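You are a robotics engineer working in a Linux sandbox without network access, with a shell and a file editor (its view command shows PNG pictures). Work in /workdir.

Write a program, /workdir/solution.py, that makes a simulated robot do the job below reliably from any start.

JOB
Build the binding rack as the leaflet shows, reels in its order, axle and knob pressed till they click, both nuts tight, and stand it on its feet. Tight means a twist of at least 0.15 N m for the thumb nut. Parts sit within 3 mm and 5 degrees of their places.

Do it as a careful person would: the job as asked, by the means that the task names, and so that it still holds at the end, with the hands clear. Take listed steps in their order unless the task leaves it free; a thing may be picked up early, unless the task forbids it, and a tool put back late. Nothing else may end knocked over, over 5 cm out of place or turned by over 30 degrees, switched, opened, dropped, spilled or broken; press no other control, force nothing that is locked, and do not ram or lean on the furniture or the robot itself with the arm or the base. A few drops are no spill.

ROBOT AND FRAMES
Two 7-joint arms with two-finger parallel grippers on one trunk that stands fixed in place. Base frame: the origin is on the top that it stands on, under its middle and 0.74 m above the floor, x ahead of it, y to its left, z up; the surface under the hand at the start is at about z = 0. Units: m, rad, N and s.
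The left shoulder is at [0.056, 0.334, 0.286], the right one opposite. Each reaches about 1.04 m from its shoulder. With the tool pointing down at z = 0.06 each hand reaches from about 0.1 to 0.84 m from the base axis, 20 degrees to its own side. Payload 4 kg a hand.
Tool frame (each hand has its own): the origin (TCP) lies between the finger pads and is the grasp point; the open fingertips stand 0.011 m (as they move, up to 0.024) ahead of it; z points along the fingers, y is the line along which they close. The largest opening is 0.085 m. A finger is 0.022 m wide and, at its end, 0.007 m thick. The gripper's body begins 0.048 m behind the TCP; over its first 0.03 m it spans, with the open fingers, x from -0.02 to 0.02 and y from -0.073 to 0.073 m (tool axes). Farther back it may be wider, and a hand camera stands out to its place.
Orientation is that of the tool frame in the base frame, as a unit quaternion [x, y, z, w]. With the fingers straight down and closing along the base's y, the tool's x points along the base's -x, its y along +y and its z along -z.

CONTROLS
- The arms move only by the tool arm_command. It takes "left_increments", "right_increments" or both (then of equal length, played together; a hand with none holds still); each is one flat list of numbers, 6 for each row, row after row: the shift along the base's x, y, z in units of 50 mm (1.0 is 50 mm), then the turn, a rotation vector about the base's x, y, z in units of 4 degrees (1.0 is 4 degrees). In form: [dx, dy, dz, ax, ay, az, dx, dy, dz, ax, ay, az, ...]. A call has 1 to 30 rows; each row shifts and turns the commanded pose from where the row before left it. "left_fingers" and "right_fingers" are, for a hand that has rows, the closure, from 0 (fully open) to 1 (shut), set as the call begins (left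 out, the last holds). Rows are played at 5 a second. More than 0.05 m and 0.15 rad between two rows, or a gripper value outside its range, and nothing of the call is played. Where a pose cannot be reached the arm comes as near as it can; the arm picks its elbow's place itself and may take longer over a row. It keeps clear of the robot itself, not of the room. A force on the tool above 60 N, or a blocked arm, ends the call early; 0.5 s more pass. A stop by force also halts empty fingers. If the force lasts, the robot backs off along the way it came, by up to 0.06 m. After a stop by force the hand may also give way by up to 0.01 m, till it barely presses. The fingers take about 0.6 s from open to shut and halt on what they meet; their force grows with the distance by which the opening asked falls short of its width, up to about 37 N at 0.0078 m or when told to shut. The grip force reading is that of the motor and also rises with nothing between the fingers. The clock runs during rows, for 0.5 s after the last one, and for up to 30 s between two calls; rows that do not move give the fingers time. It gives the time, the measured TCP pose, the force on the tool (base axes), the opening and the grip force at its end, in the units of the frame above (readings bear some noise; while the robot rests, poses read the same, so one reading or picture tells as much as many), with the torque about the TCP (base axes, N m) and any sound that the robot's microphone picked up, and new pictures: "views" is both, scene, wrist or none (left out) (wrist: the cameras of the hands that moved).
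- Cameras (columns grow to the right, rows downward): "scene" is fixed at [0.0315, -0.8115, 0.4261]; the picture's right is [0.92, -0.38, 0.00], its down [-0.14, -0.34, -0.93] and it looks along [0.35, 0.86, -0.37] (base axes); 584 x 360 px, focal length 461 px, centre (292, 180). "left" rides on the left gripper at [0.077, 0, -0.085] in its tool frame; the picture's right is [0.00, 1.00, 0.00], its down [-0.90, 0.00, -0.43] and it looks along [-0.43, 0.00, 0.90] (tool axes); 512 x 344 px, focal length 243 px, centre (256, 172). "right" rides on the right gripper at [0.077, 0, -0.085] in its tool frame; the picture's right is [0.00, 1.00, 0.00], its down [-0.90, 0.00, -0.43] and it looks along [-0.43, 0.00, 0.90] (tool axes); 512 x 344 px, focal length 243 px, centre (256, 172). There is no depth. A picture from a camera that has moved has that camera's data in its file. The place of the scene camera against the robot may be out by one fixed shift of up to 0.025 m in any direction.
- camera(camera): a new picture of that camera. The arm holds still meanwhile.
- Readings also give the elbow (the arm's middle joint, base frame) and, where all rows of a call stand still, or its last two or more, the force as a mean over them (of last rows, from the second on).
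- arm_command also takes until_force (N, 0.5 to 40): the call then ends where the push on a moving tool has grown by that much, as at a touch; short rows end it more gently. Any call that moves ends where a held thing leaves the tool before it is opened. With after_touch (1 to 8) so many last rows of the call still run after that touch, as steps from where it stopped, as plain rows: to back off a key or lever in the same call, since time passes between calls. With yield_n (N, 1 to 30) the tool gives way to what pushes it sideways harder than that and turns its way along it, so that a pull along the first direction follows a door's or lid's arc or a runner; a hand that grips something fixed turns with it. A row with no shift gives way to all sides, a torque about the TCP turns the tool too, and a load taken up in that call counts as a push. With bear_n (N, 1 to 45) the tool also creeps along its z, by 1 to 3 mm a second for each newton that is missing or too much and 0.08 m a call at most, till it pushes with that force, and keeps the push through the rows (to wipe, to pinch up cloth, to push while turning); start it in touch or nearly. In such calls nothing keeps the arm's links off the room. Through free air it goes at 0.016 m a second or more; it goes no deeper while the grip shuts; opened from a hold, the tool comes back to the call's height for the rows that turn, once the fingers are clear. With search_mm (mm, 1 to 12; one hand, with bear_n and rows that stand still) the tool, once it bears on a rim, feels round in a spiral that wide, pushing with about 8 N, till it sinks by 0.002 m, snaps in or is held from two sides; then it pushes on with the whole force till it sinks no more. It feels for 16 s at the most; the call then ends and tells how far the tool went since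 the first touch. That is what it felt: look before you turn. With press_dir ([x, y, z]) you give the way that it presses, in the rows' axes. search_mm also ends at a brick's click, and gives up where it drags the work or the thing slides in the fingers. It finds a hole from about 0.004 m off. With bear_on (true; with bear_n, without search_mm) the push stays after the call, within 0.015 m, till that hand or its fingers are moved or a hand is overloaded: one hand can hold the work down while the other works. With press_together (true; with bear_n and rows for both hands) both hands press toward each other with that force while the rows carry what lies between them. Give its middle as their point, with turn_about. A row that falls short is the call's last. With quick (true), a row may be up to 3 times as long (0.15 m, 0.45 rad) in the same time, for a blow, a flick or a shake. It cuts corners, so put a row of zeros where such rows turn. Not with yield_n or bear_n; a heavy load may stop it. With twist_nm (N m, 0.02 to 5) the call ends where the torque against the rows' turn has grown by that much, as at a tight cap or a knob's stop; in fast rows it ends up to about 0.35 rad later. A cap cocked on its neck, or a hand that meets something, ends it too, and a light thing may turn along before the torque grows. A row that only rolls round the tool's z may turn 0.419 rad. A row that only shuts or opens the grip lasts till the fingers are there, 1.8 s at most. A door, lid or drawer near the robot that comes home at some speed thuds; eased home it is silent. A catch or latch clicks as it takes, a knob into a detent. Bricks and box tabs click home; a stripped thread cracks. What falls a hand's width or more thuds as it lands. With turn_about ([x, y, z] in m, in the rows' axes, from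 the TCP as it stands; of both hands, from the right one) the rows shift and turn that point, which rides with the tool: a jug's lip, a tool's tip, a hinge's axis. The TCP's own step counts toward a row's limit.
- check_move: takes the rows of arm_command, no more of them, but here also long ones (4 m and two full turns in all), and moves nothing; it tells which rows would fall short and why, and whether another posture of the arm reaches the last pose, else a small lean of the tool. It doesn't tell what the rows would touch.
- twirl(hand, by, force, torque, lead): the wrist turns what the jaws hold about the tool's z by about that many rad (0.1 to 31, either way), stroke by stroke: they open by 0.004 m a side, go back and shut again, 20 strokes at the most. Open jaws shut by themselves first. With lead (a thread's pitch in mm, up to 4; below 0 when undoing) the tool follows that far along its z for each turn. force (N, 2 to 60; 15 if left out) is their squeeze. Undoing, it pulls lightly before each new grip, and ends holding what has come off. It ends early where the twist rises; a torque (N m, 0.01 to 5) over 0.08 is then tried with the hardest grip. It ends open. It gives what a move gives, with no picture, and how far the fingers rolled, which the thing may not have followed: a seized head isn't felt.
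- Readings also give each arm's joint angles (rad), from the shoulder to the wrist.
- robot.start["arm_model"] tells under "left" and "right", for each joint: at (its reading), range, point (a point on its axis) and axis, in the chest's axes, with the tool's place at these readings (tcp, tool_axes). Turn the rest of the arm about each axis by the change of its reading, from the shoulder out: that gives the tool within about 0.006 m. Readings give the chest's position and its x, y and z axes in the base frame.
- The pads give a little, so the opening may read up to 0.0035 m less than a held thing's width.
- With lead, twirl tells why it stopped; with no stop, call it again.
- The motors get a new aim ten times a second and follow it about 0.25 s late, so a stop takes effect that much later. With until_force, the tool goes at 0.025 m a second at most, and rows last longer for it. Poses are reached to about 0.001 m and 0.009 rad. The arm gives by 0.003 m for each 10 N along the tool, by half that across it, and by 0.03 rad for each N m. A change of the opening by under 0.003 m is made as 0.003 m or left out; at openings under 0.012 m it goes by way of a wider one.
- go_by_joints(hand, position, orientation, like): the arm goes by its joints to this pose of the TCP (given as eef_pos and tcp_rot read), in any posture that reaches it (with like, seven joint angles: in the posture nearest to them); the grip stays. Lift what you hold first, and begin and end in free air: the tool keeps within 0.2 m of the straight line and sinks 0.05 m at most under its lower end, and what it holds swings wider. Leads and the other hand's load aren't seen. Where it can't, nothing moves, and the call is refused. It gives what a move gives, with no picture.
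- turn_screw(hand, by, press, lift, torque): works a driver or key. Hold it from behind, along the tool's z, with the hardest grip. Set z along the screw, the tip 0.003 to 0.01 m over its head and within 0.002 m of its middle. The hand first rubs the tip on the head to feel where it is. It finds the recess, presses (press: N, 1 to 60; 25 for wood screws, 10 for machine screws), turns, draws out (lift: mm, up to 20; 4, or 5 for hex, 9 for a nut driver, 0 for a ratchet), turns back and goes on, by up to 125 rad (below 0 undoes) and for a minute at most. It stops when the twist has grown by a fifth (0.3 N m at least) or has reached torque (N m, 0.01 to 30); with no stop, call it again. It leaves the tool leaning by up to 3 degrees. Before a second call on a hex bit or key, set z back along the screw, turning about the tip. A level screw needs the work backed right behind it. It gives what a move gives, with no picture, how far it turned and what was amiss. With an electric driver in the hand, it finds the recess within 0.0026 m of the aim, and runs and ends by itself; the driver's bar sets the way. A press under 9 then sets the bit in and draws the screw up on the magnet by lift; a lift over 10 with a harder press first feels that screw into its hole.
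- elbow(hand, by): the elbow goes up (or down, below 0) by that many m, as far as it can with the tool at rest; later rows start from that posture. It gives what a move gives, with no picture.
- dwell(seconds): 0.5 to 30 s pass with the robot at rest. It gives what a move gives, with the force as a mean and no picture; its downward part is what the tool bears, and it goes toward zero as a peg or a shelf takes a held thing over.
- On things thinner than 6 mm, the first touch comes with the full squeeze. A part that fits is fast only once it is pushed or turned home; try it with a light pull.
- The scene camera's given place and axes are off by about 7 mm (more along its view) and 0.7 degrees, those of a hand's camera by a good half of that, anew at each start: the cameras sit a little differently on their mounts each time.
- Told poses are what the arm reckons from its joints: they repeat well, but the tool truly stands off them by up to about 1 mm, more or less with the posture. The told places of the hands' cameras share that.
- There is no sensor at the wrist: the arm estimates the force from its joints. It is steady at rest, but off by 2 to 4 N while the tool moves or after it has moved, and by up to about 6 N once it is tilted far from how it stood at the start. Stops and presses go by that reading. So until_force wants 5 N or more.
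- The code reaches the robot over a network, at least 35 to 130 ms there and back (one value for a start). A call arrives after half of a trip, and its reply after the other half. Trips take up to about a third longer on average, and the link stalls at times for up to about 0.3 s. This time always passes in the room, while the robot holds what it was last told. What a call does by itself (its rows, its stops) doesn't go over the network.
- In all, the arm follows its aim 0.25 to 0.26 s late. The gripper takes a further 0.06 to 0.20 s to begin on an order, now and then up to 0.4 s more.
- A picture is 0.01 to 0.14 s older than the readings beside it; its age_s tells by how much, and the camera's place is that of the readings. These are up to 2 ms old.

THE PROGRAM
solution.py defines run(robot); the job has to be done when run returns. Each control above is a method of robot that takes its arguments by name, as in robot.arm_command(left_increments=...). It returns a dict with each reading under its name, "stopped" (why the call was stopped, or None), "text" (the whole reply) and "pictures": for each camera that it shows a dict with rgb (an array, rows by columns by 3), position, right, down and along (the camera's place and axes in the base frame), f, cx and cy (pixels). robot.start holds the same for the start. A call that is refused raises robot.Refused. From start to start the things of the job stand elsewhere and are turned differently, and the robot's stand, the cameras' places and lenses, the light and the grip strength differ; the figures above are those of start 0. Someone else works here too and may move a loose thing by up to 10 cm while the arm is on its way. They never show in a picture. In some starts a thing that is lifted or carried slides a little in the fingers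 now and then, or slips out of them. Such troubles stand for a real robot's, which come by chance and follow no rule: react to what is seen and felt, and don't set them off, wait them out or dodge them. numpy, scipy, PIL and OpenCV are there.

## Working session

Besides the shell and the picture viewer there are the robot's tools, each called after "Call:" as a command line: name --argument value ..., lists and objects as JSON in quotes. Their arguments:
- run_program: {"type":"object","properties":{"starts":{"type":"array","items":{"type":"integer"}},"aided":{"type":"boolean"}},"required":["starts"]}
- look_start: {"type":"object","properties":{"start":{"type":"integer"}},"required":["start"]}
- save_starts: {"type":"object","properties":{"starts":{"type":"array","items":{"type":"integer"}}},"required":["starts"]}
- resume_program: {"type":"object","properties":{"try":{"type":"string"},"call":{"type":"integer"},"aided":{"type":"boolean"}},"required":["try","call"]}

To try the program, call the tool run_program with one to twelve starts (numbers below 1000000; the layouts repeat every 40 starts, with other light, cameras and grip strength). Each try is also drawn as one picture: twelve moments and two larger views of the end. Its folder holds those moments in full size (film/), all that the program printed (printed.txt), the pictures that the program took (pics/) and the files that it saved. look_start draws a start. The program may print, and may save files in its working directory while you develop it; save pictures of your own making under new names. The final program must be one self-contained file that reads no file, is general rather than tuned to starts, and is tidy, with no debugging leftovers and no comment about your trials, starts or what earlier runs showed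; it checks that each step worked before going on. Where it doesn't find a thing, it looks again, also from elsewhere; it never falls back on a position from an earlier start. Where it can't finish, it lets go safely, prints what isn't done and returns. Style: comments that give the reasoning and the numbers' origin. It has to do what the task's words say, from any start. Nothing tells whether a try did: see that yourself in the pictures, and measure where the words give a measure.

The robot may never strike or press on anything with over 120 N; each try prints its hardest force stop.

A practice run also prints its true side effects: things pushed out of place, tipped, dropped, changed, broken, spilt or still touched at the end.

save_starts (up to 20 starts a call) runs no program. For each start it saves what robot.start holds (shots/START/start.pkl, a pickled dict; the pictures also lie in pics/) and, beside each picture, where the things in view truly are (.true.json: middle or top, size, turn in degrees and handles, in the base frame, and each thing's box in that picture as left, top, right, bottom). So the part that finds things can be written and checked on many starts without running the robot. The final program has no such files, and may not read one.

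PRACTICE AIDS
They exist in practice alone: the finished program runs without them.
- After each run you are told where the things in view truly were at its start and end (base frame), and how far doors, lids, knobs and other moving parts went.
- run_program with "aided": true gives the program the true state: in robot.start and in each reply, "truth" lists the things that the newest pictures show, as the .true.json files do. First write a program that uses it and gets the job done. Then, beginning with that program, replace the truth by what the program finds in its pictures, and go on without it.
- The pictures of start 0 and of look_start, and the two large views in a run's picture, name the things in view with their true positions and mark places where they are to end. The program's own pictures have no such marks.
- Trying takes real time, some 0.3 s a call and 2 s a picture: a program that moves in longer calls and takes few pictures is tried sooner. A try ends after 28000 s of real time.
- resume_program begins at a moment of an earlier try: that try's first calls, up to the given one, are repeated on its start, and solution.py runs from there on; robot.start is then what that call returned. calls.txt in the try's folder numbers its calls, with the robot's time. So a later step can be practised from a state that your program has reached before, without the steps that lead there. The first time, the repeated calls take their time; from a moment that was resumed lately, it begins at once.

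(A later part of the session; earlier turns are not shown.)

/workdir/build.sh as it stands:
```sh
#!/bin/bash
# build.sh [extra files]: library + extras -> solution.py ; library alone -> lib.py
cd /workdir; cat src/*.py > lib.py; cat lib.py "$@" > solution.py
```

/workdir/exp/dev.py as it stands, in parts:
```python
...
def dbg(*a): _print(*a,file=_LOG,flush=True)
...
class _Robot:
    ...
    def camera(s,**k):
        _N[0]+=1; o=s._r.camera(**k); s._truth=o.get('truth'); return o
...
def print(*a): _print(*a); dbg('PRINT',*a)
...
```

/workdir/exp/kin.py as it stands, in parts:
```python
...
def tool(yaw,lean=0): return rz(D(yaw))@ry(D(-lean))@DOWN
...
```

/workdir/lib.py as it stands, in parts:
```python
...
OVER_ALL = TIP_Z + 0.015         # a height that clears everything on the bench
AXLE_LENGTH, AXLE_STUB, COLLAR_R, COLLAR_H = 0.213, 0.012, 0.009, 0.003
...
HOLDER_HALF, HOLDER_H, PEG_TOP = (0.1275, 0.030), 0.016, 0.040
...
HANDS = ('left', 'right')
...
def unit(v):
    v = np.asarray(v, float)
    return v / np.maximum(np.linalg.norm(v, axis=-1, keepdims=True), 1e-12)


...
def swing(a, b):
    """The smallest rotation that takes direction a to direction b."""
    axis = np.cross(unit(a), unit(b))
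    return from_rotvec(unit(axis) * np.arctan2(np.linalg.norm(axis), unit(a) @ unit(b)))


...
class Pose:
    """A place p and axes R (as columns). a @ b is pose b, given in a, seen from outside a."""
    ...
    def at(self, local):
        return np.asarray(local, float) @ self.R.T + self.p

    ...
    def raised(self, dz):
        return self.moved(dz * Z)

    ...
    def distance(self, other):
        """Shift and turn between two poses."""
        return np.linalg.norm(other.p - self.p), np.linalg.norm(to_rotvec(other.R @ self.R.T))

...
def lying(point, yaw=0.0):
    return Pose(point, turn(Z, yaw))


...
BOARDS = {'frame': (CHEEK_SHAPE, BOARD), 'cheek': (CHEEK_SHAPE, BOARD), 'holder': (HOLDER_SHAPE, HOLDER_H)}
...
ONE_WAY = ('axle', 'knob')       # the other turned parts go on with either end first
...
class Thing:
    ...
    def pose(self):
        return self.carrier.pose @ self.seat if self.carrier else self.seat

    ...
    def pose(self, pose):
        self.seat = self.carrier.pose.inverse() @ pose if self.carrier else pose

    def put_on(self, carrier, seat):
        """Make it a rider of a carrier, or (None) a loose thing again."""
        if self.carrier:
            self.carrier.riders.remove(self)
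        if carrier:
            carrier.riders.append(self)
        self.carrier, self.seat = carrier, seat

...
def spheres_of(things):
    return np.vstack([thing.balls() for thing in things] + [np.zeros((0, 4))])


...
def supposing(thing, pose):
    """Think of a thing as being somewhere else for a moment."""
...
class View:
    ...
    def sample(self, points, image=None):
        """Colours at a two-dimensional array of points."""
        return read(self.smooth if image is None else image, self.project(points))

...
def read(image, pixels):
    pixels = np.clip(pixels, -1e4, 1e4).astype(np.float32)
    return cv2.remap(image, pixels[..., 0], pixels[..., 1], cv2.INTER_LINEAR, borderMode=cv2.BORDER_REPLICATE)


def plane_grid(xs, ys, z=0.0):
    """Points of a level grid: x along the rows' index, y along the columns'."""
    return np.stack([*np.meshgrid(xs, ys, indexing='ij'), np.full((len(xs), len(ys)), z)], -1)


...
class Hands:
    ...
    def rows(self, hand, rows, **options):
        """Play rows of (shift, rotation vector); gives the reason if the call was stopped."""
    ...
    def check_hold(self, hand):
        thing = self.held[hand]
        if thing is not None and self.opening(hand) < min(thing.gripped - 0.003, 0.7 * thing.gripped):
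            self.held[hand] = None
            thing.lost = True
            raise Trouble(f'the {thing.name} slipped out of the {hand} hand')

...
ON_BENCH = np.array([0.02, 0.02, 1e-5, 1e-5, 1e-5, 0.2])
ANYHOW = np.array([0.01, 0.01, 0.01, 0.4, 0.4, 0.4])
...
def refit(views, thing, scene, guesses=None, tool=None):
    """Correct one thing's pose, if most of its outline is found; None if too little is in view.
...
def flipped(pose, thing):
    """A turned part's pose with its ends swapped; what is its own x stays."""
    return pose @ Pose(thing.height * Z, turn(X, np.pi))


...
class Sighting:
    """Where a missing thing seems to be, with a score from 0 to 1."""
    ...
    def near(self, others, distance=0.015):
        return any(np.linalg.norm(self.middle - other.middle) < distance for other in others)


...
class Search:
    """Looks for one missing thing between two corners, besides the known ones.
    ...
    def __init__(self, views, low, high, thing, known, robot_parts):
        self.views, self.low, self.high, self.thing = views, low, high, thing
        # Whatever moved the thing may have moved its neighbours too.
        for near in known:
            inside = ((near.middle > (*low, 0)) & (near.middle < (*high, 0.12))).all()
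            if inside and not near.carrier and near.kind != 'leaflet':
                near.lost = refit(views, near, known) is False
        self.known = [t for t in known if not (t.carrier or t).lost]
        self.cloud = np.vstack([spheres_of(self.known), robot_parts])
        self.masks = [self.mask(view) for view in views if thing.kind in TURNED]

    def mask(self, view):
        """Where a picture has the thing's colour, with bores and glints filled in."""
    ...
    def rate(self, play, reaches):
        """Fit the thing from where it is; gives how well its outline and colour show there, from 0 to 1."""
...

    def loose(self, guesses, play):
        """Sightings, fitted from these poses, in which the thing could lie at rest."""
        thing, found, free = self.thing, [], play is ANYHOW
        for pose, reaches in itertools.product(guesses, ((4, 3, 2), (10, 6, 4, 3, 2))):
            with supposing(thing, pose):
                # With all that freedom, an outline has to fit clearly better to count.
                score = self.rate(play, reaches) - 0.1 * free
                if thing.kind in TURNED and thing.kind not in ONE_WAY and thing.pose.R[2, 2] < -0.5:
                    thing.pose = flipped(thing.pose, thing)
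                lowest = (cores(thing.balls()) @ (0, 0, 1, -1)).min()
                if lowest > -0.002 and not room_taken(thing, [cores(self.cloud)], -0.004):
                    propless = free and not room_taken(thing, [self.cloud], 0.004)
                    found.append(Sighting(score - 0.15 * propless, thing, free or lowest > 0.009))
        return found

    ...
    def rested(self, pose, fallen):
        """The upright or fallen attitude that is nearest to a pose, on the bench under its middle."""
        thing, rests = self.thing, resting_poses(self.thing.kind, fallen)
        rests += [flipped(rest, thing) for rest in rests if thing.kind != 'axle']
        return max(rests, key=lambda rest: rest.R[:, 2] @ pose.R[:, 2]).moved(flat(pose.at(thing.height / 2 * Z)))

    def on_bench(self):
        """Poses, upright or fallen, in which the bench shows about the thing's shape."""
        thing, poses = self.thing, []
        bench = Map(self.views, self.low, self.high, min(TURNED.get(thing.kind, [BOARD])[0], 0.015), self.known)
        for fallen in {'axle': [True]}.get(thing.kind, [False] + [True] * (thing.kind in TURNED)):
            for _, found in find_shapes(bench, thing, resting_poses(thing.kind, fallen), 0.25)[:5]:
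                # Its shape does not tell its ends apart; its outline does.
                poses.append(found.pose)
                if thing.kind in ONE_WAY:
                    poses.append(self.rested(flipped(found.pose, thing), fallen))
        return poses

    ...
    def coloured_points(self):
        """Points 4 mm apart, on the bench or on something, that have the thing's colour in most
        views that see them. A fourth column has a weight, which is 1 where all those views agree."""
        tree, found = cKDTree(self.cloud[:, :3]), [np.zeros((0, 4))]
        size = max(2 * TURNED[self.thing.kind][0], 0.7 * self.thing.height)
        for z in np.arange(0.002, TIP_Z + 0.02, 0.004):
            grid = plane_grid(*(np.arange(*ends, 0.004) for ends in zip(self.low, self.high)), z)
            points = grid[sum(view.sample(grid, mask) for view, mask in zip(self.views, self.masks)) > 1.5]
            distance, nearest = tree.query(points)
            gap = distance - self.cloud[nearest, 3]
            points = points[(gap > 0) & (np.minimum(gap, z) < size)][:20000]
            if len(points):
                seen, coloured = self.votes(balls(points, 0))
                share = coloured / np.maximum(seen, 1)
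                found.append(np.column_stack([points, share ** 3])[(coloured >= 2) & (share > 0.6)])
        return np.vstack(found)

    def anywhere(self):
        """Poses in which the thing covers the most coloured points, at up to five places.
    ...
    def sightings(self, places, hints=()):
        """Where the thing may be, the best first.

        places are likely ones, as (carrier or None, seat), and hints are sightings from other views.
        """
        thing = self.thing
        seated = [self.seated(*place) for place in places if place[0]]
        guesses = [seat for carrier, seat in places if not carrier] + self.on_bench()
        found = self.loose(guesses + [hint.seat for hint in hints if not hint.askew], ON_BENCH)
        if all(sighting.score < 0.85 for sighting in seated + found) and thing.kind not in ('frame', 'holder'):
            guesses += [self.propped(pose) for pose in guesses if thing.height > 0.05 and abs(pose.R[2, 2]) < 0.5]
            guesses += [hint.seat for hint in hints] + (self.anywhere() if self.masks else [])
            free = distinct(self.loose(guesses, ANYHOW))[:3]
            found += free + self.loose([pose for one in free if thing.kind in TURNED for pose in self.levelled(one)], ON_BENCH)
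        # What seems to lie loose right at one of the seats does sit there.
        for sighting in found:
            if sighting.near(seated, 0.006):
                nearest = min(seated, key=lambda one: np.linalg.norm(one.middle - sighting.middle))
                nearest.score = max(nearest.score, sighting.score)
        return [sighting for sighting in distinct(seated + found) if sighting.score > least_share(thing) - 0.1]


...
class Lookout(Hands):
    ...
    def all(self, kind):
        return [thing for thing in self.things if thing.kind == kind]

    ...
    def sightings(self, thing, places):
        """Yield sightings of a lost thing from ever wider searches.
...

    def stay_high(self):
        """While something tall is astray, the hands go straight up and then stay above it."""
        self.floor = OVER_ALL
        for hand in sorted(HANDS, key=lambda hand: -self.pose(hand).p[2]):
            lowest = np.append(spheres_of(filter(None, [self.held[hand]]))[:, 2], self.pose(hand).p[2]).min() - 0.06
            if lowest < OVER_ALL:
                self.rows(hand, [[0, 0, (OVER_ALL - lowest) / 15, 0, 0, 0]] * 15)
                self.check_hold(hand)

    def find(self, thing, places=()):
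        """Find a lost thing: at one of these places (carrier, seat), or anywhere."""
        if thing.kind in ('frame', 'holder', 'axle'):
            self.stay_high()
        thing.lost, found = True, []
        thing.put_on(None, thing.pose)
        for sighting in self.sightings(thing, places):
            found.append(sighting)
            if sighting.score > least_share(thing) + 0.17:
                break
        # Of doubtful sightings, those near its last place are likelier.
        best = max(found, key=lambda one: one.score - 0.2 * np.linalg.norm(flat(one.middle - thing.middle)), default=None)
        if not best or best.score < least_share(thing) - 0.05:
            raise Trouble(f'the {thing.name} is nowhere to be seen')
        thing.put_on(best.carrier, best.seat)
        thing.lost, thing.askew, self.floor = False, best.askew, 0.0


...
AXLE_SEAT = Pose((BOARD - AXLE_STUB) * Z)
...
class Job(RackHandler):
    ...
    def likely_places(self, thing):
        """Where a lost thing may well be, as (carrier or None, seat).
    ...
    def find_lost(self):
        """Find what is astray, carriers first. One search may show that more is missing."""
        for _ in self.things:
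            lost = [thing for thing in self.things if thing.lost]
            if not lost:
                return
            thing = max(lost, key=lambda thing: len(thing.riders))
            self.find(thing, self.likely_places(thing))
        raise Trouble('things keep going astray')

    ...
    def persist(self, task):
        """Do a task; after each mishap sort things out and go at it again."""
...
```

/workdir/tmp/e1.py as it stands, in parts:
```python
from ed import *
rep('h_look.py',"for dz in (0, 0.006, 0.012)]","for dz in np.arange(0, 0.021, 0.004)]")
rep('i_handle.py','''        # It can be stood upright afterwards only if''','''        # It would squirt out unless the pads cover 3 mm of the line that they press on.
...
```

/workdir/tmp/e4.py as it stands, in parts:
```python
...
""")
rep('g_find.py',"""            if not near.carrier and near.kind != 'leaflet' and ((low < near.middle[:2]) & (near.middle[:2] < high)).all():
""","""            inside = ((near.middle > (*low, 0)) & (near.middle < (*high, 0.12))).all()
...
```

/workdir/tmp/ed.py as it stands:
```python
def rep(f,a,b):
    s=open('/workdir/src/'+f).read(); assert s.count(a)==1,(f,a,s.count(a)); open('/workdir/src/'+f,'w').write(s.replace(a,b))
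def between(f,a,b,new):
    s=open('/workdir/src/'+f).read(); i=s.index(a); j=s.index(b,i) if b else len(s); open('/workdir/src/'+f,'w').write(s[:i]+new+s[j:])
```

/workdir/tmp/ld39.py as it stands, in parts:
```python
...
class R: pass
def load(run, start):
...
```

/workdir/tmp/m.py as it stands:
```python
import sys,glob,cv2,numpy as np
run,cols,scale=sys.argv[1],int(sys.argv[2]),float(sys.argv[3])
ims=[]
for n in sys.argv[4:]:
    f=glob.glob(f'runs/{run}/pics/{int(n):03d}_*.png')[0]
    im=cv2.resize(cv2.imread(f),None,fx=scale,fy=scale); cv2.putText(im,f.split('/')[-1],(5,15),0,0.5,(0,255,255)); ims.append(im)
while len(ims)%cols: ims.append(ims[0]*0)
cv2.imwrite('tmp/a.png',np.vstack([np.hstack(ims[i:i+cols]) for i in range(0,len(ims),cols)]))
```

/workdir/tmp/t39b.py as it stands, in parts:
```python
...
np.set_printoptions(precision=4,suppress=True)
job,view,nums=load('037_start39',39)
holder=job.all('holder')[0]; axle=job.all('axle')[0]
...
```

View /workdir/tmp/b.png

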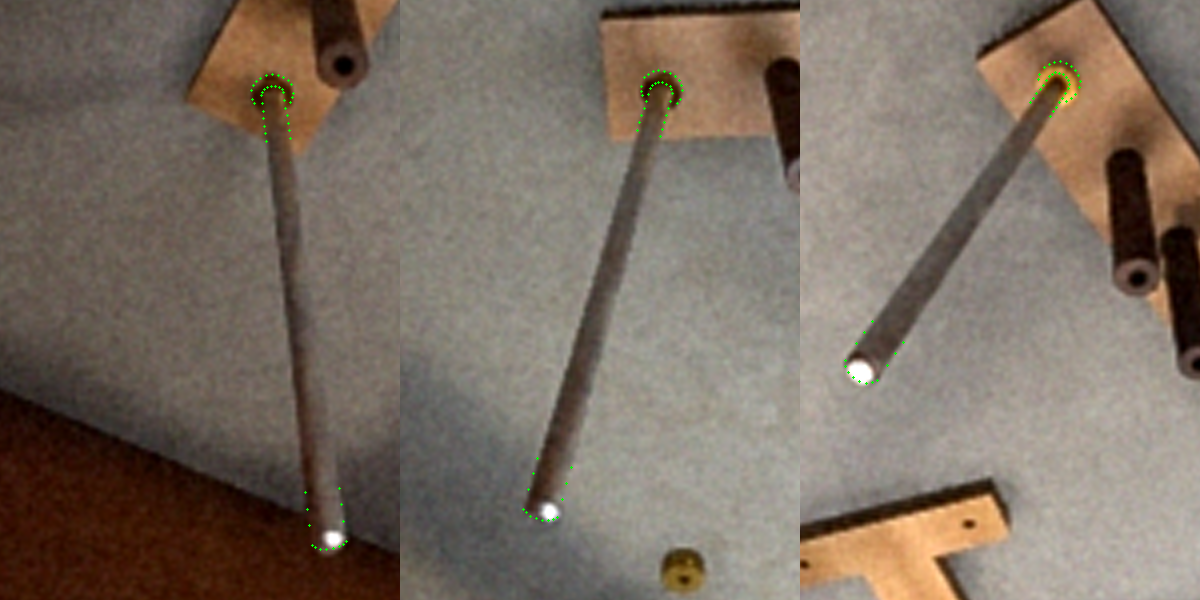

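View /workdir/tmp/a.png

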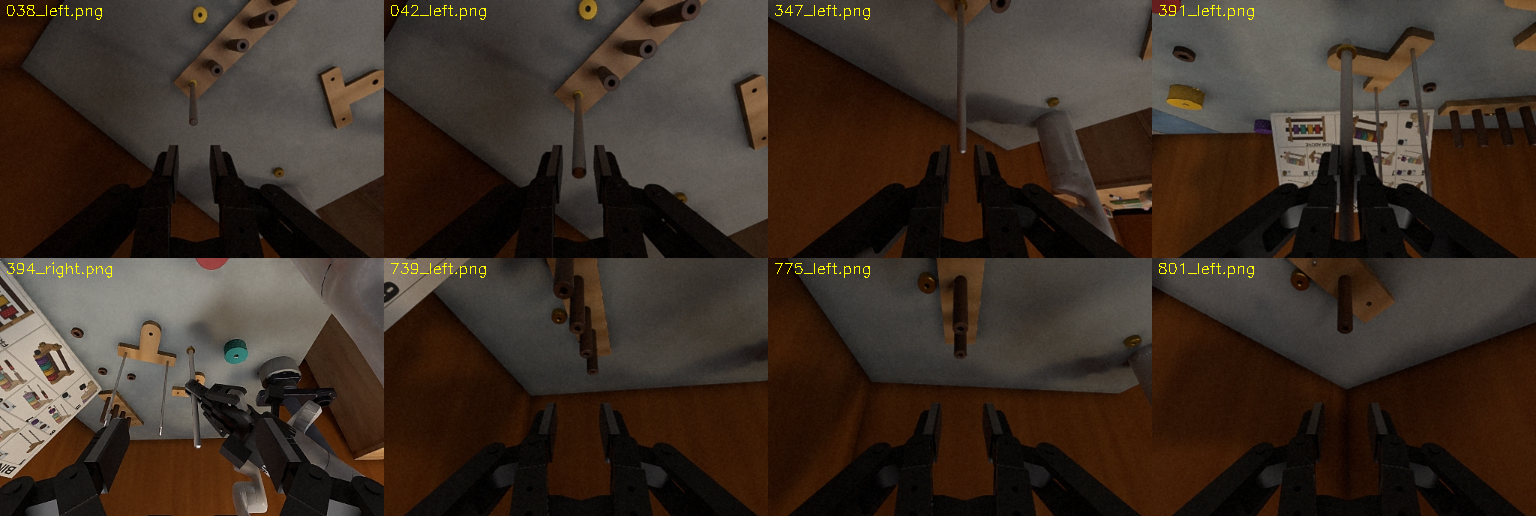

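```bash
cd /workdir && cat tmp/ed.py; cat > tmp/e100.py <<'EOF'
def rep(f,a,b):
    p='/workdir/src/'+f; s=open(p).read(); assert s.count(a)==1,(f,a,s.count(a)); open(p,'w').write(s.replace(a,b))
rep('g_find.py','''                # Its shape does not tell its ends apart; its outline does.
                poses.append(found.pose)
                if thing.kind in ONE_WAY:
                    poses.append(self.rested(flipped(found.pose, thing), fallen))
''','''                # Its shape does not tell its ends apart; its outline does, or that of its riders.
                poses.append(found.pose)
                if thing.kind in ONE_WAY:
                    poses.append(self.rested(flipped(found.pose, thing), fallen))
                elif thing.kind == 'holder':
                    poses.append(found.pose @ lying(0 * Z, np.pi))
''')
rep('g_find.py','''    def loose(self, guesses, play):
''','''    def wedged(self, carrier, seat):
        """A sighting for the axle aslant in a hole, with its stub jammed half way in."""
        foot, slopes = carrier.pose.at(seat.p) + AXLE_STUB / 2 * Z, np.arange(-0.6, 0.6, 0.02)
        axes = unit(plane_grid(slopes, slopes, 1).reshape(-1, 1, 3))
        shafts = foot + axes * np.linspace(0.04, AXLE_LENGTH, 30)[:, None]
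        marks = sum(view.sample(shafts, mask) for view, mask in zip(self.views, self.masks)).sum(1)
        with supposing(self.thing, Pose(foot, swing(Z, axes[marks.argmax(), 0]))):
            return Sighting(self.rate(ANYHOW, (6, 4, 3, 2)), self.thing, True)

    def loose(self, guesses, play):
''')
rep('g_find.py','''        # What seems to lie loose right at one of the seats does sit there.
''','''            found += [self.wedged(*place) for place in places if place[0] and thing.kind == 'axle']
        # What seems to lie loose right at one of the seats does sit there.
''')
EOF
./py tmp/e100.py && cat src/*.py > lib.py && sed -n '/def likely_places/,/def find_lost/p' src/k_job.py && cat > tmp/t39c.py <<'EOF'
from ld39 import *
np.set_printoptions(precision=4,suppress=True)
job,view,nums=load('037_start39',39)
holder=job.all('holder')[0]; axle=job.all('axle')[0]; frame=job.frame
def show(ns,thing,places,c,r=0.17):
    views=[view(n) for n in ns]
    thing.lost=True; thing.put_on(None,thing.pose)
    known=[t for t in job.things if not t.lost and t.carrier is not thing]
    S=Search(views,c[:2]-r,c[:2]+r,thing,known,job.fixtures)
    ss=S.sightings(places)
    print(ns,thing.name,' | '.join(f'{s.score:.2f} {s.middle} t{np.degrees(np.arccos(min(1,s.seat.R[2,2]))):.0f} y{np.degrees(s.seat.yaw):.0f} {s.carrier and s.carrier.kind} {s.askew}' for s in ss[:3]),'lost:',[t.name for t in job.things if t.lost and t is not thing])
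    for t in job.things: t.lost=False
    return ss,S
axle.put_on(None,axle.pose.raised(0.03))
places=job.likely_places(axle); print(len(places))
for ns in ((56,60,63),(67,70,74),(78,81,85),(121,124,127),(131,134,137),(172,175,178)):
    show(ns,axle,places,axle.middle)
axle.put_on(frame,AXLE_SEAT)
for ns in ((368,371,374),(377,381,384)):
    ss,S=show(ns,holder,[(None,holder.seat)],holder.middle)
holder.pose=lying((0.5143,0.1978,0),np.radians(95.8))
sl=holder.riders[-1]
for t in holder.riders[:-1]:
    t.put_on(None,Pose((-1,0,0)))
print(sl.pose.p)
for ns in ((838,841,844),(847,850,854),(857,860,863),(868,871,874,877,881,884,888,891)):
    ss,S=show(ns,sl,[],holder.middle,0.2)
    print('  holder',holder.pose.p,np.degrees(holder.pose.yaw),[(round(s.score,2),s.middle) for s in S.loose([Pose((0.494,0.088,0.016))],ON_BENCH)])
EOF
./py tmp/t39c.py;  ./py tmp/m.py 037_start39 4 0.75 832 838 841 844 847 850 854 857
```

```text
def rep(f,a,b):
    s=open('/workdir/src/'+f).read(); assert s.count(a)==1,(f,a,s.count(a)); open('/workdir/src/'+f,'w').write(s.replace(a,b))
def between(f,a,b,new):
    s=open('/workdir/src/'+f).read(); i=s.index(a); j=s.index(b,i) if b else len(s); open('/workdir/src/'+f,'w').write(s[:i]+new+s[j:])
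    def likely_places(self, thing):
        """Where a lost thing may well be, as (carrier or None, seat).

        The rack lies or stands; a part may have slid down its shaft or back into the holder.
        """
        if thing is self.frame:
            degrees = np.degrees(np.arccos(np.clip(thing.pose.R[2, 2], -1, 1)))
            poses = [tipped(thing.pose, end - degrees) for end in (0, 90)]
            return [(None, pose.raised(z - pose.p[2])) for pose, z in zip(poses, (0, -FOOT))]
        seats = [(place.carrier, place.seat) for place in self.holder_places(thing)]
        if self.done < len(STEPS) and thing in self.parts_for(self.done):
            seat = STEPS[self.done][1]
            seats += [(self.frame, seat.raised(dz)) for dz in (0, *PERCHES.get(thing.kind, ()))]
            if thing.kind in ('sleeve', 'cheek'):
                seats += [(self.frame, Pose(flat(seat.p) + (TIP_Z - THREAD) * Z))]
        unmoved = [(thing.carrier, thing.seat)] if thing.carrier or thing.pose.p[2] < 0.002 else []
        return unmoved + [(carrier, seat) for carrier, seat in seats
                          if np.hypot(*(carrier.pose.at(seat.p) - thing.pose.p)[:2]) < 0.1]

    def find_lost(self):
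1
(56, 60, 63) axle 0.66 [0.4619 0.3235 0.1124] t14 y1 None True lost: []
(67, 70, 74) axle 0.71 [0.4616 0.3234 0.1123] t14 y1 None True lost: []
(78, 81, 85) axle 0.65 [0.4615 0.3238 0.1105] t14 y1 None True lost: []
(121, 124, 127) axle 0.67 [0.4621 0.3237 0.1113] t14 y1 None True lost: []
(131, 134, 137) axle 0.60 [0.4618 0.3236 0.1105] t14 y1 None True lost: []
(172, 175, 178) axle 0.67 [0.4618 0.3236 0.1113] t14 y1 None True lost: []
(368, 371, 374) holder 0.94 [0.5144 0.2039 0.008 ] t0 y-84 None False lost: []
(377, 381, 384) holder 0.96 [0.5138 0.2038 0.008 ] t0 y-84 None False lost: []
[0.5039 0.3003 0.016 ]
(838, 841, 844) sleeve  lost: ['spacer']
  holder [ 0.5141  0.2042 -0.    ] 95.78729981677547 [(np.float64(0.11), array([0.4882, 0.0864, 0.0595])), (np.float64(0.32), array([0.5135, 0.0875, 0.0595]))]
(847, 850, 854) sleeve  lost: ['spacer']
  holder [ 0.5142  0.2041 -0.    ] 95.79468019199984 [(np.float64(0.12), array([0.4893, 0.0861, 0.0595])), (np.float64(0.31), array([0.5086, 0.0805, 0.0595]))]
(857, 860, 863) sleeve 0.94 [0.5247 0.102  0.06  ] t0 y-0 None True | 0.57 [0.6196 0.0696 0.009 ] t90 y-145 None False lost: ['spacer']
  holder [ 0.5139  0.204  -0.    ] 95.78508501850152 [(np.float64(0.15), array([0.4889, 0.0854, 0.0595])), (np.float64(0.21), array([0.5058, 0.0848, 0.0595]))]
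(868, 871, 874, 877, 881, 884, 888, 891) sleeve  lost: ['spacer']
  holder [ 0.5138  0.2039 -0.    ] 95.79425164614123 [(np.float64(0.16), array([0.4984, 0.0878, 0.0595])), (np.float64(0.21), array([0.5014, 0.0947, 0.0595]))]
```

View /workdir/tmp/a.png

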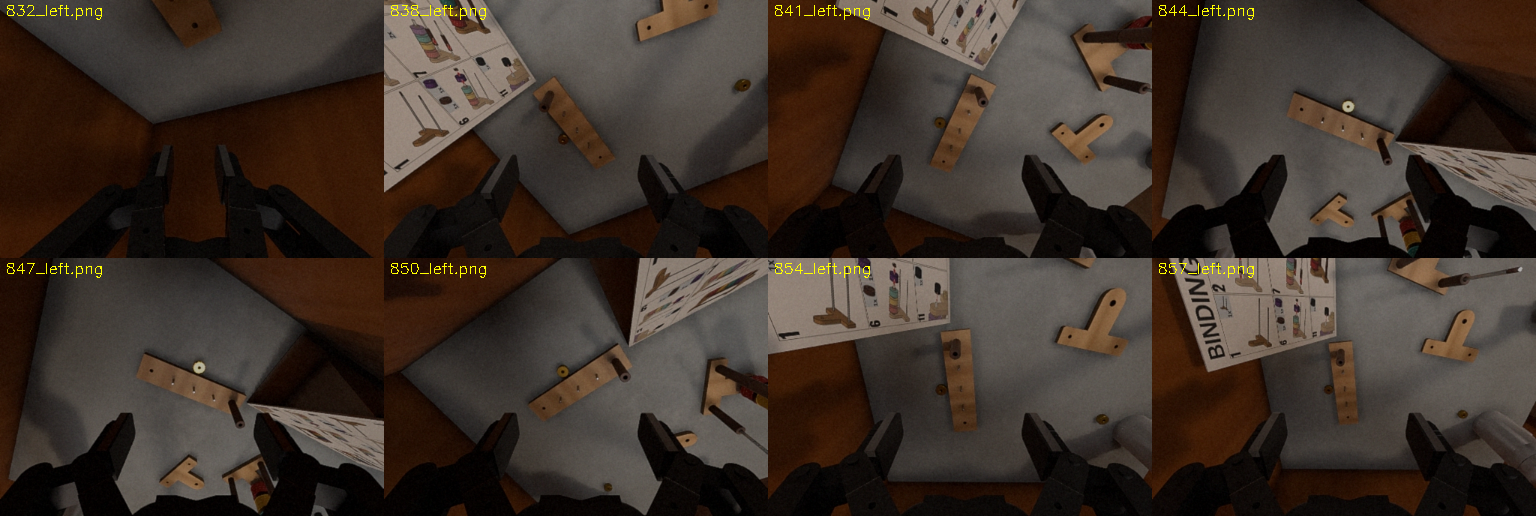

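```bash
cd /workdir && cat > tmp/t39d.py <<'EOF'
from ld39 import *
np.set_printoptions(precision=3,suppress=True)
job,view,nums=load('037_start39',39)
holder=job.all('holder')[0]
for t in holder.riders[:-1]: t.put_on(None,Pose((-1,0,0)))
holder.pose=lying((0.514,0.204,0),np.radians(-84.2))
last=holder.pose
for n in [n for n in nums if n>830]:
    v=view(n); keep=holder.pose
    ok=refit([v],holder,job.all('leaflet'))
    d=holder.pose.distance(last)
    top=holder.riders[0].pose.at(0.087*Z)
    low=v.tool.p[2]<0.16 and np.linalg.norm((v.tool.p-top)[:2])<0.15
    if d[0]>0.004 or d[1]>0.03 or low:
        print(n,ok,holder.pose.p,round(np.degrees(holder.pose.yaw)),'tcp',v.tool.p,'MOVED'*int(d[0]>0.004 or d[1]>0.03)); last=holder.pose
    elif ok is False: print(n,'x',end=' ')
EOF
./py tmp/t39d.py | cut -c1-220 | head -70
```

```text
877 x 923 x 970 x 1016 x 1062 x 1097 True [ 0.514  0.204 -0.   ] -84 tcp [0.611 0.118 0.112] 
1101 False [ 0.514  0.204 -0.   ] -84 tcp [0.567 0.093 0.112] 
1105 x 1110 x 1119 x 1123 True [ 0.502  0.202 -0.   ] -89 tcp [0.33  0.121 0.33 ] MOVED
1135 True [ 0.502  0.201 -0.   ] -89 tcp [0.634 0.123 0.112] 
1165 True [ 0.502  0.201 -0.   ] -89 tcp [0.605 0.117 0.112] 
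1169 False [ 0.502  0.201 -0.   ] -89 tcp [0.561 0.091 0.112] 
1173 True [ 0.496  0.191 -0.   ] -91 tcp [0.559 0.04  0.195] MOVED
1188 x 1209 True [ 0.495  0.191 -0.   ] -91 tcp [0.62  0.116 0.112] 
1234 True [ 0.496  0.192 -0.   ] -91 tcp [0.612 0.118 0.108] 
1238 True [ 0.495  0.192 -0.   ] -91 tcp [0.569 0.092 0.109] 
1257 x 1303 x 1337 True [ 0.496  0.192 -0.   ] -91 tcp [0.615 0.119 0.112] 
1341 True [ 0.495  0.192 -0.   ] -91 tcp [0.571 0.093 0.112] 
1360 x 
```

```bash
cd /workdir && cat > tmp/e101.py <<'EOF'
from ed import *
between('h_look.py','    def stay_high(self):','        thing.lost, found = True, []','''    def stay_high(self, height):
        """While something tall is astray, the hands go straight up and then stay above it."""
        self.floor = height
        for hand in sorted(HANDS, key=lambda hand: -self.pose(hand).p[2]):
            lowest = np.append(spheres_of(filter(None, [self.held[hand]]))[:, 2], self.pose(hand).p[2]).min() - 0.06
            if lowest < height:
                self.rows(hand, [[0, 0, (height - lowest) / 15, 0, 0, 0]] * 15)
                self.check_hold(hand)

    def find(self, thing, places=()):
        """Find a lost thing: at one of these places (carrier, seat), or anywhere."""
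        if thing.kind in ('frame', 'holder', 'axle'):
            self.stay_high(OVER_ALL)
        elif thing.kind == 'sleeve':
            self.stay_high(HOLDER_H + thing.height + 0.015)
''')
rep('k_job.py','''        """Find what is astray, carriers first. One search may show that more is missing."""''','''        """Find what is astray, carriers and tall parts first. One search may show that more is missing."""''')
rep('k_job.py','key=lambda thing: len(thing.riders))','key=lambda thing: (len(thing.riders), thing.kind in BOARDS, thing.height))')
EOF
./py tmp/e101.py; cat src/*.py > lib.py; cat > tmp/t39e.py <<'EOF'
from ld39 import *
np.set_printoptions(precision=3,suppress=True)
job,view,nums=load('037_start39',39)
holder=job.all('holder')[0]
for t in holder.riders[:-1]+job.all('spacer'): t.put_on(None,Pose((-1,0,0)))
holder.pose=lying((0.514,0.204,0),np.radians(95.8))
thing=holder.riders[0]; thing.lost=True; thing.put_on(None,thing.pose)
ims=[]
for ns in ((838,841,844),(847,850,854)):
    views=[view(n) for n in ns]
    known=[t for t in job.things if not t.lost]
    c=holder.middle
    S=Search(views,c[:2]-.2,c[:2]+.2,thing,known,job.fixtures)
    pts=S.coloured_points(); near=np.linalg.norm(pts[:,:2]-(0.5247,0.102),axis=1)<0.015
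    print(len(pts),near.sum(),pts[near,3].sum())
    for p in S.anywhere()[::3]: print('  ',p.at(0.0435*Z),p.R[:,2])
    print([(round(s.score,2),s.middle) for s in S.loose([Pose((0.5247,0.102,0.016))],ON_BENCH)])
    ims.append(np.hstack([np.where(m[...,None]>0,(0,255,0),v.rgb[...,::-1]).astype(np.uint8)//2+v.rgb[...,::-1]//2 for v,m in zip(views,S.masks)]))
cv2.imwrite('/workdir/tmp/a.png',np.vstack(ims))
EOF
./py tmp/t39e.py
```

```text
11875 553 374.25925925925924
   [0.702 0.112 0.168] [0. 0. 1.]
   [0.696 0.084 0.184] [-0.196  0.    -0.981]
   [0.658 0.112 0.164] [ 0.  0. -1.]
   [0.681 0.097 0.222] [0.77  0.592 0.237]
   [0.703 0.088 0.091] [ 0.062  0.124 -0.99 ]
[(np.float64(1.0), array([0.525, 0.102, 0.059])), (np.float64(1.0), array([0.525, 0.102, 0.059]))]
17225 549 359.0
   [0.678 0.076 0.167] [0. 0. 1.]
   [0.663 0.071 0.081] [0.523 0.065 0.85 ]
   [0.644 0.07  0.116] [-0.471  0.    -0.882]
   [0.704 0.09  0.17 ] [-0.055  0.055 -0.997]
   [0.697 0.071 0.056] [ 0.    -0.067 -0.998]
[(np.float64(0.96), array([0.525, 0.102, 0.06 ])), (np.float64(0.96), array([0.525, 0.102, 0.06 ]))]
```

View /workdir/tmp/a.png

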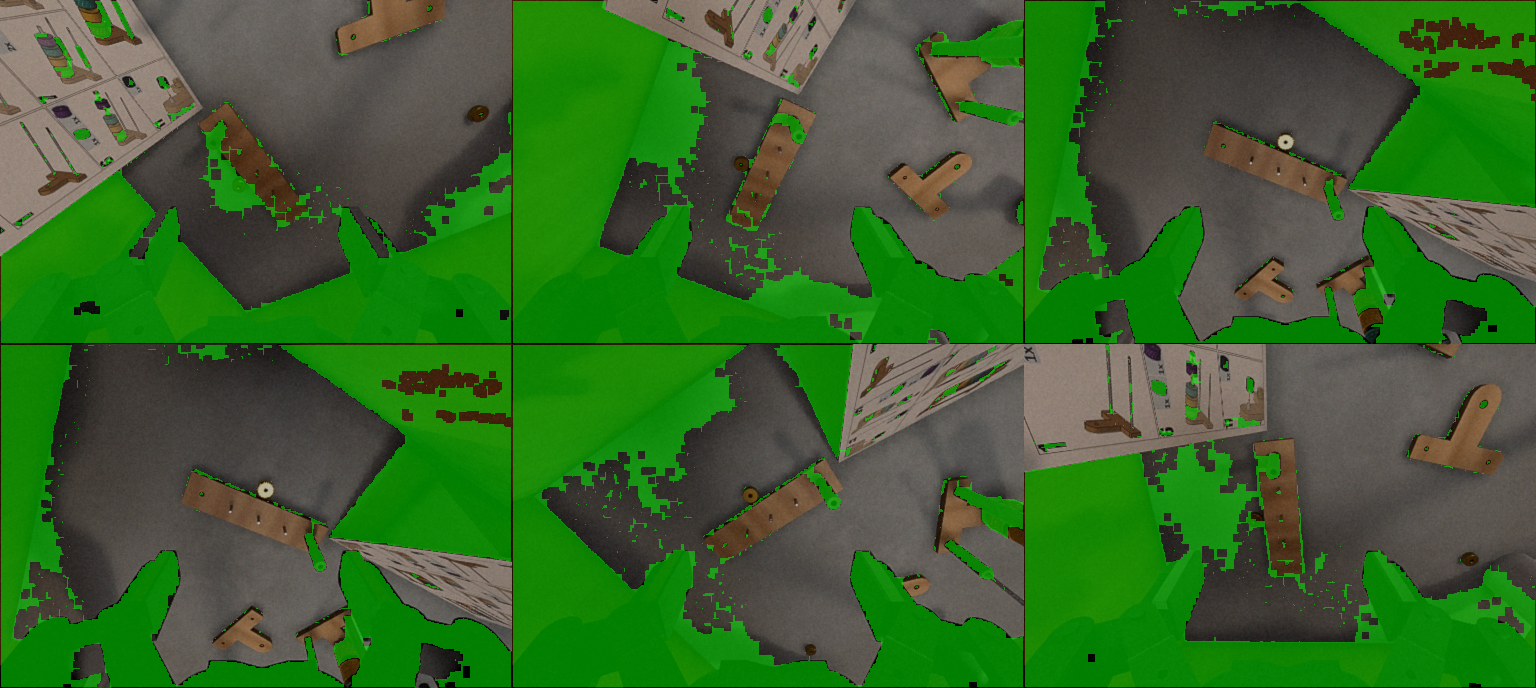

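```bash
cd /workdir && cat > tmp/e102.py <<'EOF'
from ed import *
rep('g_find.py','''        self.cloud = np.vstack([spheres_of(self.known), robot_parts])
''','''        self.cloud = np.vstack([spheres_of(self.known), robot_parts])
        # What it may lie on: anything but the steep leaflet.
        self.props = np.vstack([spheres_of(t for t in self.known if t.kind != 'leaflet'), robot_parts])
''')
rep('g_find.py','cKDTree(self.cloud[:, :3])','cKDTree(self.props[:, :3])')
rep('g_find.py','gap = distance - self.cloud[nearest, 3]','gap = distance - self.props[nearest, 3]')
EOF
./py tmp/e102.py; cat src/*.py > lib.py; ./py tmp/t39c.py | cut -c1-200; ls -t exp | head -30 | tr '\n' ' '; echo; cat resume.sh; sed -n 1,200p exp/dev.py | cut -c1-200 | grep -n "def \|wrap" | head -50
```

```text
1
(56, 60, 63) axle 0.66 [0.4619 0.3235 0.1124] t14 y1 None True lost: []
(67, 70, 74) axle 0.71 [0.4616 0.3234 0.1123] t14 y1 None True lost: []
(78, 81, 85) axle 0.65 [0.4615 0.3238 0.1105] t14 y1 None True lost: []
(121, 124, 127) axle 0.67 [0.4621 0.3237 0.1113] t14 y1 None True lost: []
(131, 134, 137) axle 0.60 [0.4618 0.3236 0.1105] t14 y1 None True lost: []
(172, 175, 178) axle 0.67 [0.4618 0.3236 0.1113] t14 y1 None True lost: []
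(368, 371, 374) holder 0.94 [0.5144 0.2039 0.008 ] t0 y-84 None False lost: []
(377, 381, 384) holder 0.96 [0.5138 0.2038 0.008 ] t0 y-84 None False lost: []
[0.5039 0.3003 0.016 ]
(838, 841, 844) sleeve 1.00 [0.525  0.1022 0.06  ] t0 y-0 None True lost: ['spacer']
  holder [ 0.5141  0.2042 -0.    ] 95.78729981677547 [(np.float64(0.11), array([0.4882, 0.0864, 0.0595])), (np.float64(0.32), array([0.5135, 0.0875, 0.0595]))]
(847, 850, 854) sleeve 0.96 [0.525 0.102 0.06 ] t0 y-0 None True lost: ['spacer']
  holder [ 0.5142  0.2041 -0.    ] 95.79468019199984 [(np.float64(0.12), array([0.4893, 0.0861, 0.0595])), (np.float64(0.31), array([0.5086, 0.0805, 0.0595]))]
(857, 860, 863) sleeve 0.94 [0.5247 0.102  0.06  ] t0 y-0 None True | 0.57 [0.6196 0.0696 0.009 ] t90 y-145 None False lost: ['spacer']
  holder [ 0.5139  0.204  -0.    ] 95.78508501850152 [(np.float64(0.15), array([0.4889, 0.0854, 0.0595])), (np.float64(0.21), array([0.5058, 0.0848, 0.0595]))]
(868, 871, 874, 877, 881, 884, 888, 891) sleeve  lost: ['spacer']
  holder [ 0.5138  0.2039 -0.    ] 95.79425164614123 [(np.float64(0.16), array([0.4984, 0.0878, 0.0595])), (np.float64(0.21), array([0.5014, 0.0947, 0.0595]))]
k27.py k50.py dev.py slip.py slipC.py drop.py e30.py nut.py x1.py x.py e22.py e21.py e20.py e6.py cal.py e5.py kin.py e4.py e3.py base.py e2.py e1.py 
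#!/bin/bash
# usage: resume.sh RUN CALL [experiment.py]
python - "$1" "$2" <<'P' > tmp/state.py
import sys,zlib,base64
print('_STATE=(%s,%r)'%(sys.argv[2],base64.b64encode(zlib.compress(open('runs/%s/ck_%s.pkl'%(sys.argv[1],sys.argv[2]),'rb').read()))))
P
./build.sh exp/dev.py tmp/state.py $3
8:def dbg(*a): _print(*a,file=_LOG,flush=True)
10:def _call2(self,control,**k):
23:def _mid(t): return t.pose.at((0,-0.033,0.1075)) if t.kind=='frame' else t.middle
25:def _vinit2(self,picture,mount,tool,opening,parts):
41:    def __init__(s,r): s._r=r; s._truth=r.start.get('truth')
42:    def __getattr__(s,a): return getattr(s._r,a)
43:    def camera(s,**k):
45:    def check_move(s,**k):
47:def _true(H,thing):
53:    return 'est-true %s tilt %s'%(((m-t['centre'])*1000).round(1),t.get('tilt'))+(' dyaw %.1f'%np.degrees(wrap(thing.pose.yaw-np.radians(t['yaw']))) if thing.kind in BOARDS else '')
56:def fit(*a,**k):
58:def _wrap(name,get):
60:    def g(self,view,x,*a,**k):
65:_wrap('measure',lambda s,x:x); _wrap('measure_hold',lambda s,x:s.held[x])
66:def _trace(cls,name,before=None,after=None):
68:    def g(self,*a,**k):
80:def _sight2(s,places,hints=()):
93:def print(*a): _print(*a); dbg('PRINT',*a)
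96:    def persistent_id(s,o):
102:    def persistent_load(s,n): return STEPS[int(n[4:])][1] if n.startswith('STEP') else globals()[n]
103:def ckpt(job,label='',**extra):
108:def _ck(cls,name):
111:    def g(self,*a,**k):
116:def experiment(job,extra): job.build()
118:def run(robot):
```

```bash
cd /workdir && sed -n '112,150p' exp/dev.py | cut -c1-220; sed -n '36,46p' runs/037_start39/calls.txt; cat > exp/w39.py <<'EOF'
def _build(job):
    job.persist(job.step)
    dbg('holder',job.all('holder')[0].pose.p,np.degrees(job.all('holder')[0].pose.yaw))
Job.build=_build
EOF
./build.sh exp/dev.py exp/w39.py
```

```text
        ckpt(self,name+' %d'%self.done); return f(self,*a,**k)
    setattr(cls,name,g)
for _n in ('step','lower','tighten','stand_up','press_home','find_lost_'): _ck(Job,_n)
_STATE=None
def experiment(job,extra): job.build()
_run=run
def run(robot):
    _pk.dump({k:v for k,v in robot.start.items() if k!='pictures'},open('start.pkl','wb'))
    try:
        if _STATE:
            d,extra=_U(_io.BytesIO(_zl.decompress(_b64.b64decode(_STATE[1])))).load(); _N[0]=_STATE[0]
            job=Job.__new__(Job); job.__dict__.update(d); job.robot=_Robot(robot)
            if not hasattr(job,'done'):
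                job.done=len(job.frame.riders); job.fast=set(job.frame.riders[:1]); job.way_out=dict.fromkeys(HANDS)
                for k,r in enumerate(job.frame.riders): r.seat=STEPS[k][1]
            for t in job.things: t.__dict__.setdefault('turned',0.0); t.__dict__.setdefault('askew',False); t.__dict__.setdefault('mishaps',0); t.__dict__.setdefault('rescues',0)
            job.__dict__.setdefault('cleared',set()); job.__dict__.setdefault('mishaps',0)
            if isinstance(job.heard,list): job.heard=collections.Counter(snap=sum(t.kind in ONE_WAY for t in job.fast)); job.tight=job.fast
            experiment(job,extra)
        else: _run(_Robot(robot))
    except Exception: dbg(_tb.format_exc(limit=-3)); print('EXC',_tb.format_exc().splitlines()[-1])
    finally: dbg('real %.0f s, cpu %.0f s'%(_tm.time()-_T0,_tm.process_time()))
36 94.8 s arm_command
37 95.6 s arm_command
38 96.8 s arm_command
39 98.2 s arm_command
40 99.4 s arm_command
41 101.4 s arm_command
42 102.8 s arm_command
43 104.4 s go_by_joints
44 105.2 s arm_command
45 105.3 s camera
46 108.5 s go_by_joints
```

Call:
resume_program --try "037_start39" --call 45 --aided true

```text
start 39: the program ran to its end; ended at 105 s after 0 calls; force stops 0; side effects: none; picture: runs/039_start39/film.png
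truly, at the start (base frame, m): rack frame middle [0.336, -0.119, 0.107], turned 160.0 degrees; spacer ring middle [0.304, -0.373, 0.005], turned 71.0 degrees; binding reel middle [0.194, -0.306, 0.015], turned 38.0 degrees; spacer ring middle [0.496, -0.023, 0.005], turned 147.0 degrees; binding reel middle [0.416, -0.472, 0.015], turned -123.0 degrees; spacer ring middle [0.493, -0.156, 0.005], turned 82.0 degrees; spacer ring middle [0.422, 0.007, 0.005], turned 176.0 degrees; binding reel middle [0.623, -0.415, 0.015], turned -162.0 degrees; spacer ring middle [0.194, -0.472, 0.005], turned 76.0 degrees; rail sleeve middle [0.484, 0.252, 0.06], turned -88.0 degrees; rail sleeve middle [0.486, 0.202, 0.06], turned -88.0 degrees; rail sleeve middle [0.488, 0.152, 0.06], turned -88.0 degrees; rail sleeve middle [0.49, 0.102, 0.06], turned -88.0 degrees; reel axle middle [0.482, 0.305, 0.11], turned -88.0 degrees; thumb nut middle [0.151, 0.296, 0.007], turned 177.0 degrees; thumb nut middle [0.562, 0.213, 0.007], turned 100.0 degrees
truly, at the end (base frame, m): rack frame middle [0.336, -0.119, 0.107], turned 160.0 degrees; spacer ring middle [0.304, -0.373, 0.005], turned 71.0 degrees; binding reel middle [0.194, -0.306, 0.015], turned 38.0 degrees; spacer ring middle [0.496, -0.023, 0.005], turned 147.0 degrees; binding reel middle [0.416, -0.472, 0.015], turned -123.0 degrees; spacer ring middle [0.493, -0.156, 0.005], turned 82.0 degrees; binding reel middle [0.13, -0.086, 0.015], turned 19.0 degrees; spacer ring middle [0.422, 0.007, 0.005], turned 176.0 degrees; binding reel middle [0.623, -0.415, 0.015], turned -162.0 degrees; spacer ring middle [0.194, -0.472, 0.005], turned 76.0 degrees; rail sleeve middle [0.483, 0.252, 0.06], turned -88.0 degrees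; rail sleeve middle [0.485, 0.202, 0.06], turned -88.0 degrees; rail sleeve middle [0.488, 0.152, 0.06], turned -88.0 degrees; rail sleeve middle [0.49, 0.103, 0.06], turned -88.0 degrees; end cheek middle [0.234, 0.057, 0.007], turned 169.0 degrees; reel axle middle [0.462, 0.323, 0.115], turned -94.0 degrees
EXC KeyError: 'right'
```

```bash
cd /workdir && cat >> exp/w39.py <<'EOF'
_run3=run
def run(robot):
    for h in HANDS: robot.start['pictures'][h]=robot.camera(camera=h)['pictures'][h]
    _run3(robot)
EOF
./build.sh exp/dev.py exp/w39.py
```

```text
(no output)
```

Call:
resume_program --try "037_start39" --call 45 --aided true

```text
start 39: the program ran to its end; ended at 636 s after 281 calls; force stops 0; side effects: none; picture: runs/040_start39/film.png
truly, at the start (base frame, m): rack frame middle [0.336, -0.119, 0.107], turned 160.0 degrees; spacer ring middle [0.304, -0.373, 0.005], turned 71.0 degrees; binding reel middle [0.194, -0.306, 0.015], turned 38.0 degrees; spacer ring middle [0.496, -0.023, 0.005], turned 147.0 degrees; binding reel middle [0.416, -0.472, 0.015], turned -123.0 degrees; spacer ring middle [0.493, -0.156, 0.005], turned 82.0 degrees; spacer ring middle [0.422, 0.007, 0.005], turned 176.0 degrees; binding reel middle [0.623, -0.415, 0.015], turned -162.0 degrees; spacer ring middle [0.194, -0.472, 0.005], turned 76.0 degrees; rail sleeve middle [0.484, 0.252, 0.06], turned -88.0 degrees; rail sleeve middle [0.486, 0.202, 0.06], turned -88.0 degrees; rail sleeve middle [0.488, 0.152, 0.06], turned -88.0 degrees; rail sleeve middle [0.49, 0.102, 0.06], turned -88.0 degrees; reel axle middle [0.482, 0.305, 0.11], turned -88.0 degrees; thumb nut middle [0.151, 0.296, 0.007], turned 177.0 degrees; thumb nut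 middle [0.562, 0.213, 0.007], turned 100.0 degrees
truly, at the end (base frame, m): rack frame middle [0.337, -0.118, 0.107], turned 161.0 degrees; spacer ring middle [0.304, -0.373, 0.005], turned 71.0 degrees; binding reel middle [0.194, -0.306, 0.015], turned 38.0 degrees; spacer ring middle [0.496, -0.023, 0.005], turned 147.0 degrees; binding reel middle [0.416, -0.472, 0.015], turned -123.0 degrees; spacer ring middle [0.493, -0.156, 0.005], turned 82.0 degrees; binding reel middle [0.13, -0.086, 0.015], turned 19.0 degrees; spacer ring middle [0.422, 0.007, 0.005], turned 176.0 degrees; binding reel middle [0.623, -0.415, 0.015], turned -162.0 degrees; spacer ring middle [0.194, -0.472, 0.005], turned 76.0 degrees; rail sleeve middle [0.497, 0.268, 0.06], turned 134.0 degrees; rail sleeve middle [0.503, 0.219, 0.06], turned -173.0 degrees; rail sleeve middle [0.509, 0.169, 0.06], turned -158.0 degrees; rail sleeve middle [0.514, 0.119, 0.06], turned -176.0 degrees; end cheek middle [0.234, 0.057, 0.007], turned 169.0 degrees; reel axle middle [0.326, -0.149, 0.108], turned 145.0 degrees
Mishap: the axle is no longer where it was
Mishap: the holder is no longer where it was
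Mishap: the axle does not come to rest in its place
Mishap: the axle does not come to rest in its place
The rack is built and stands on its feet.
```

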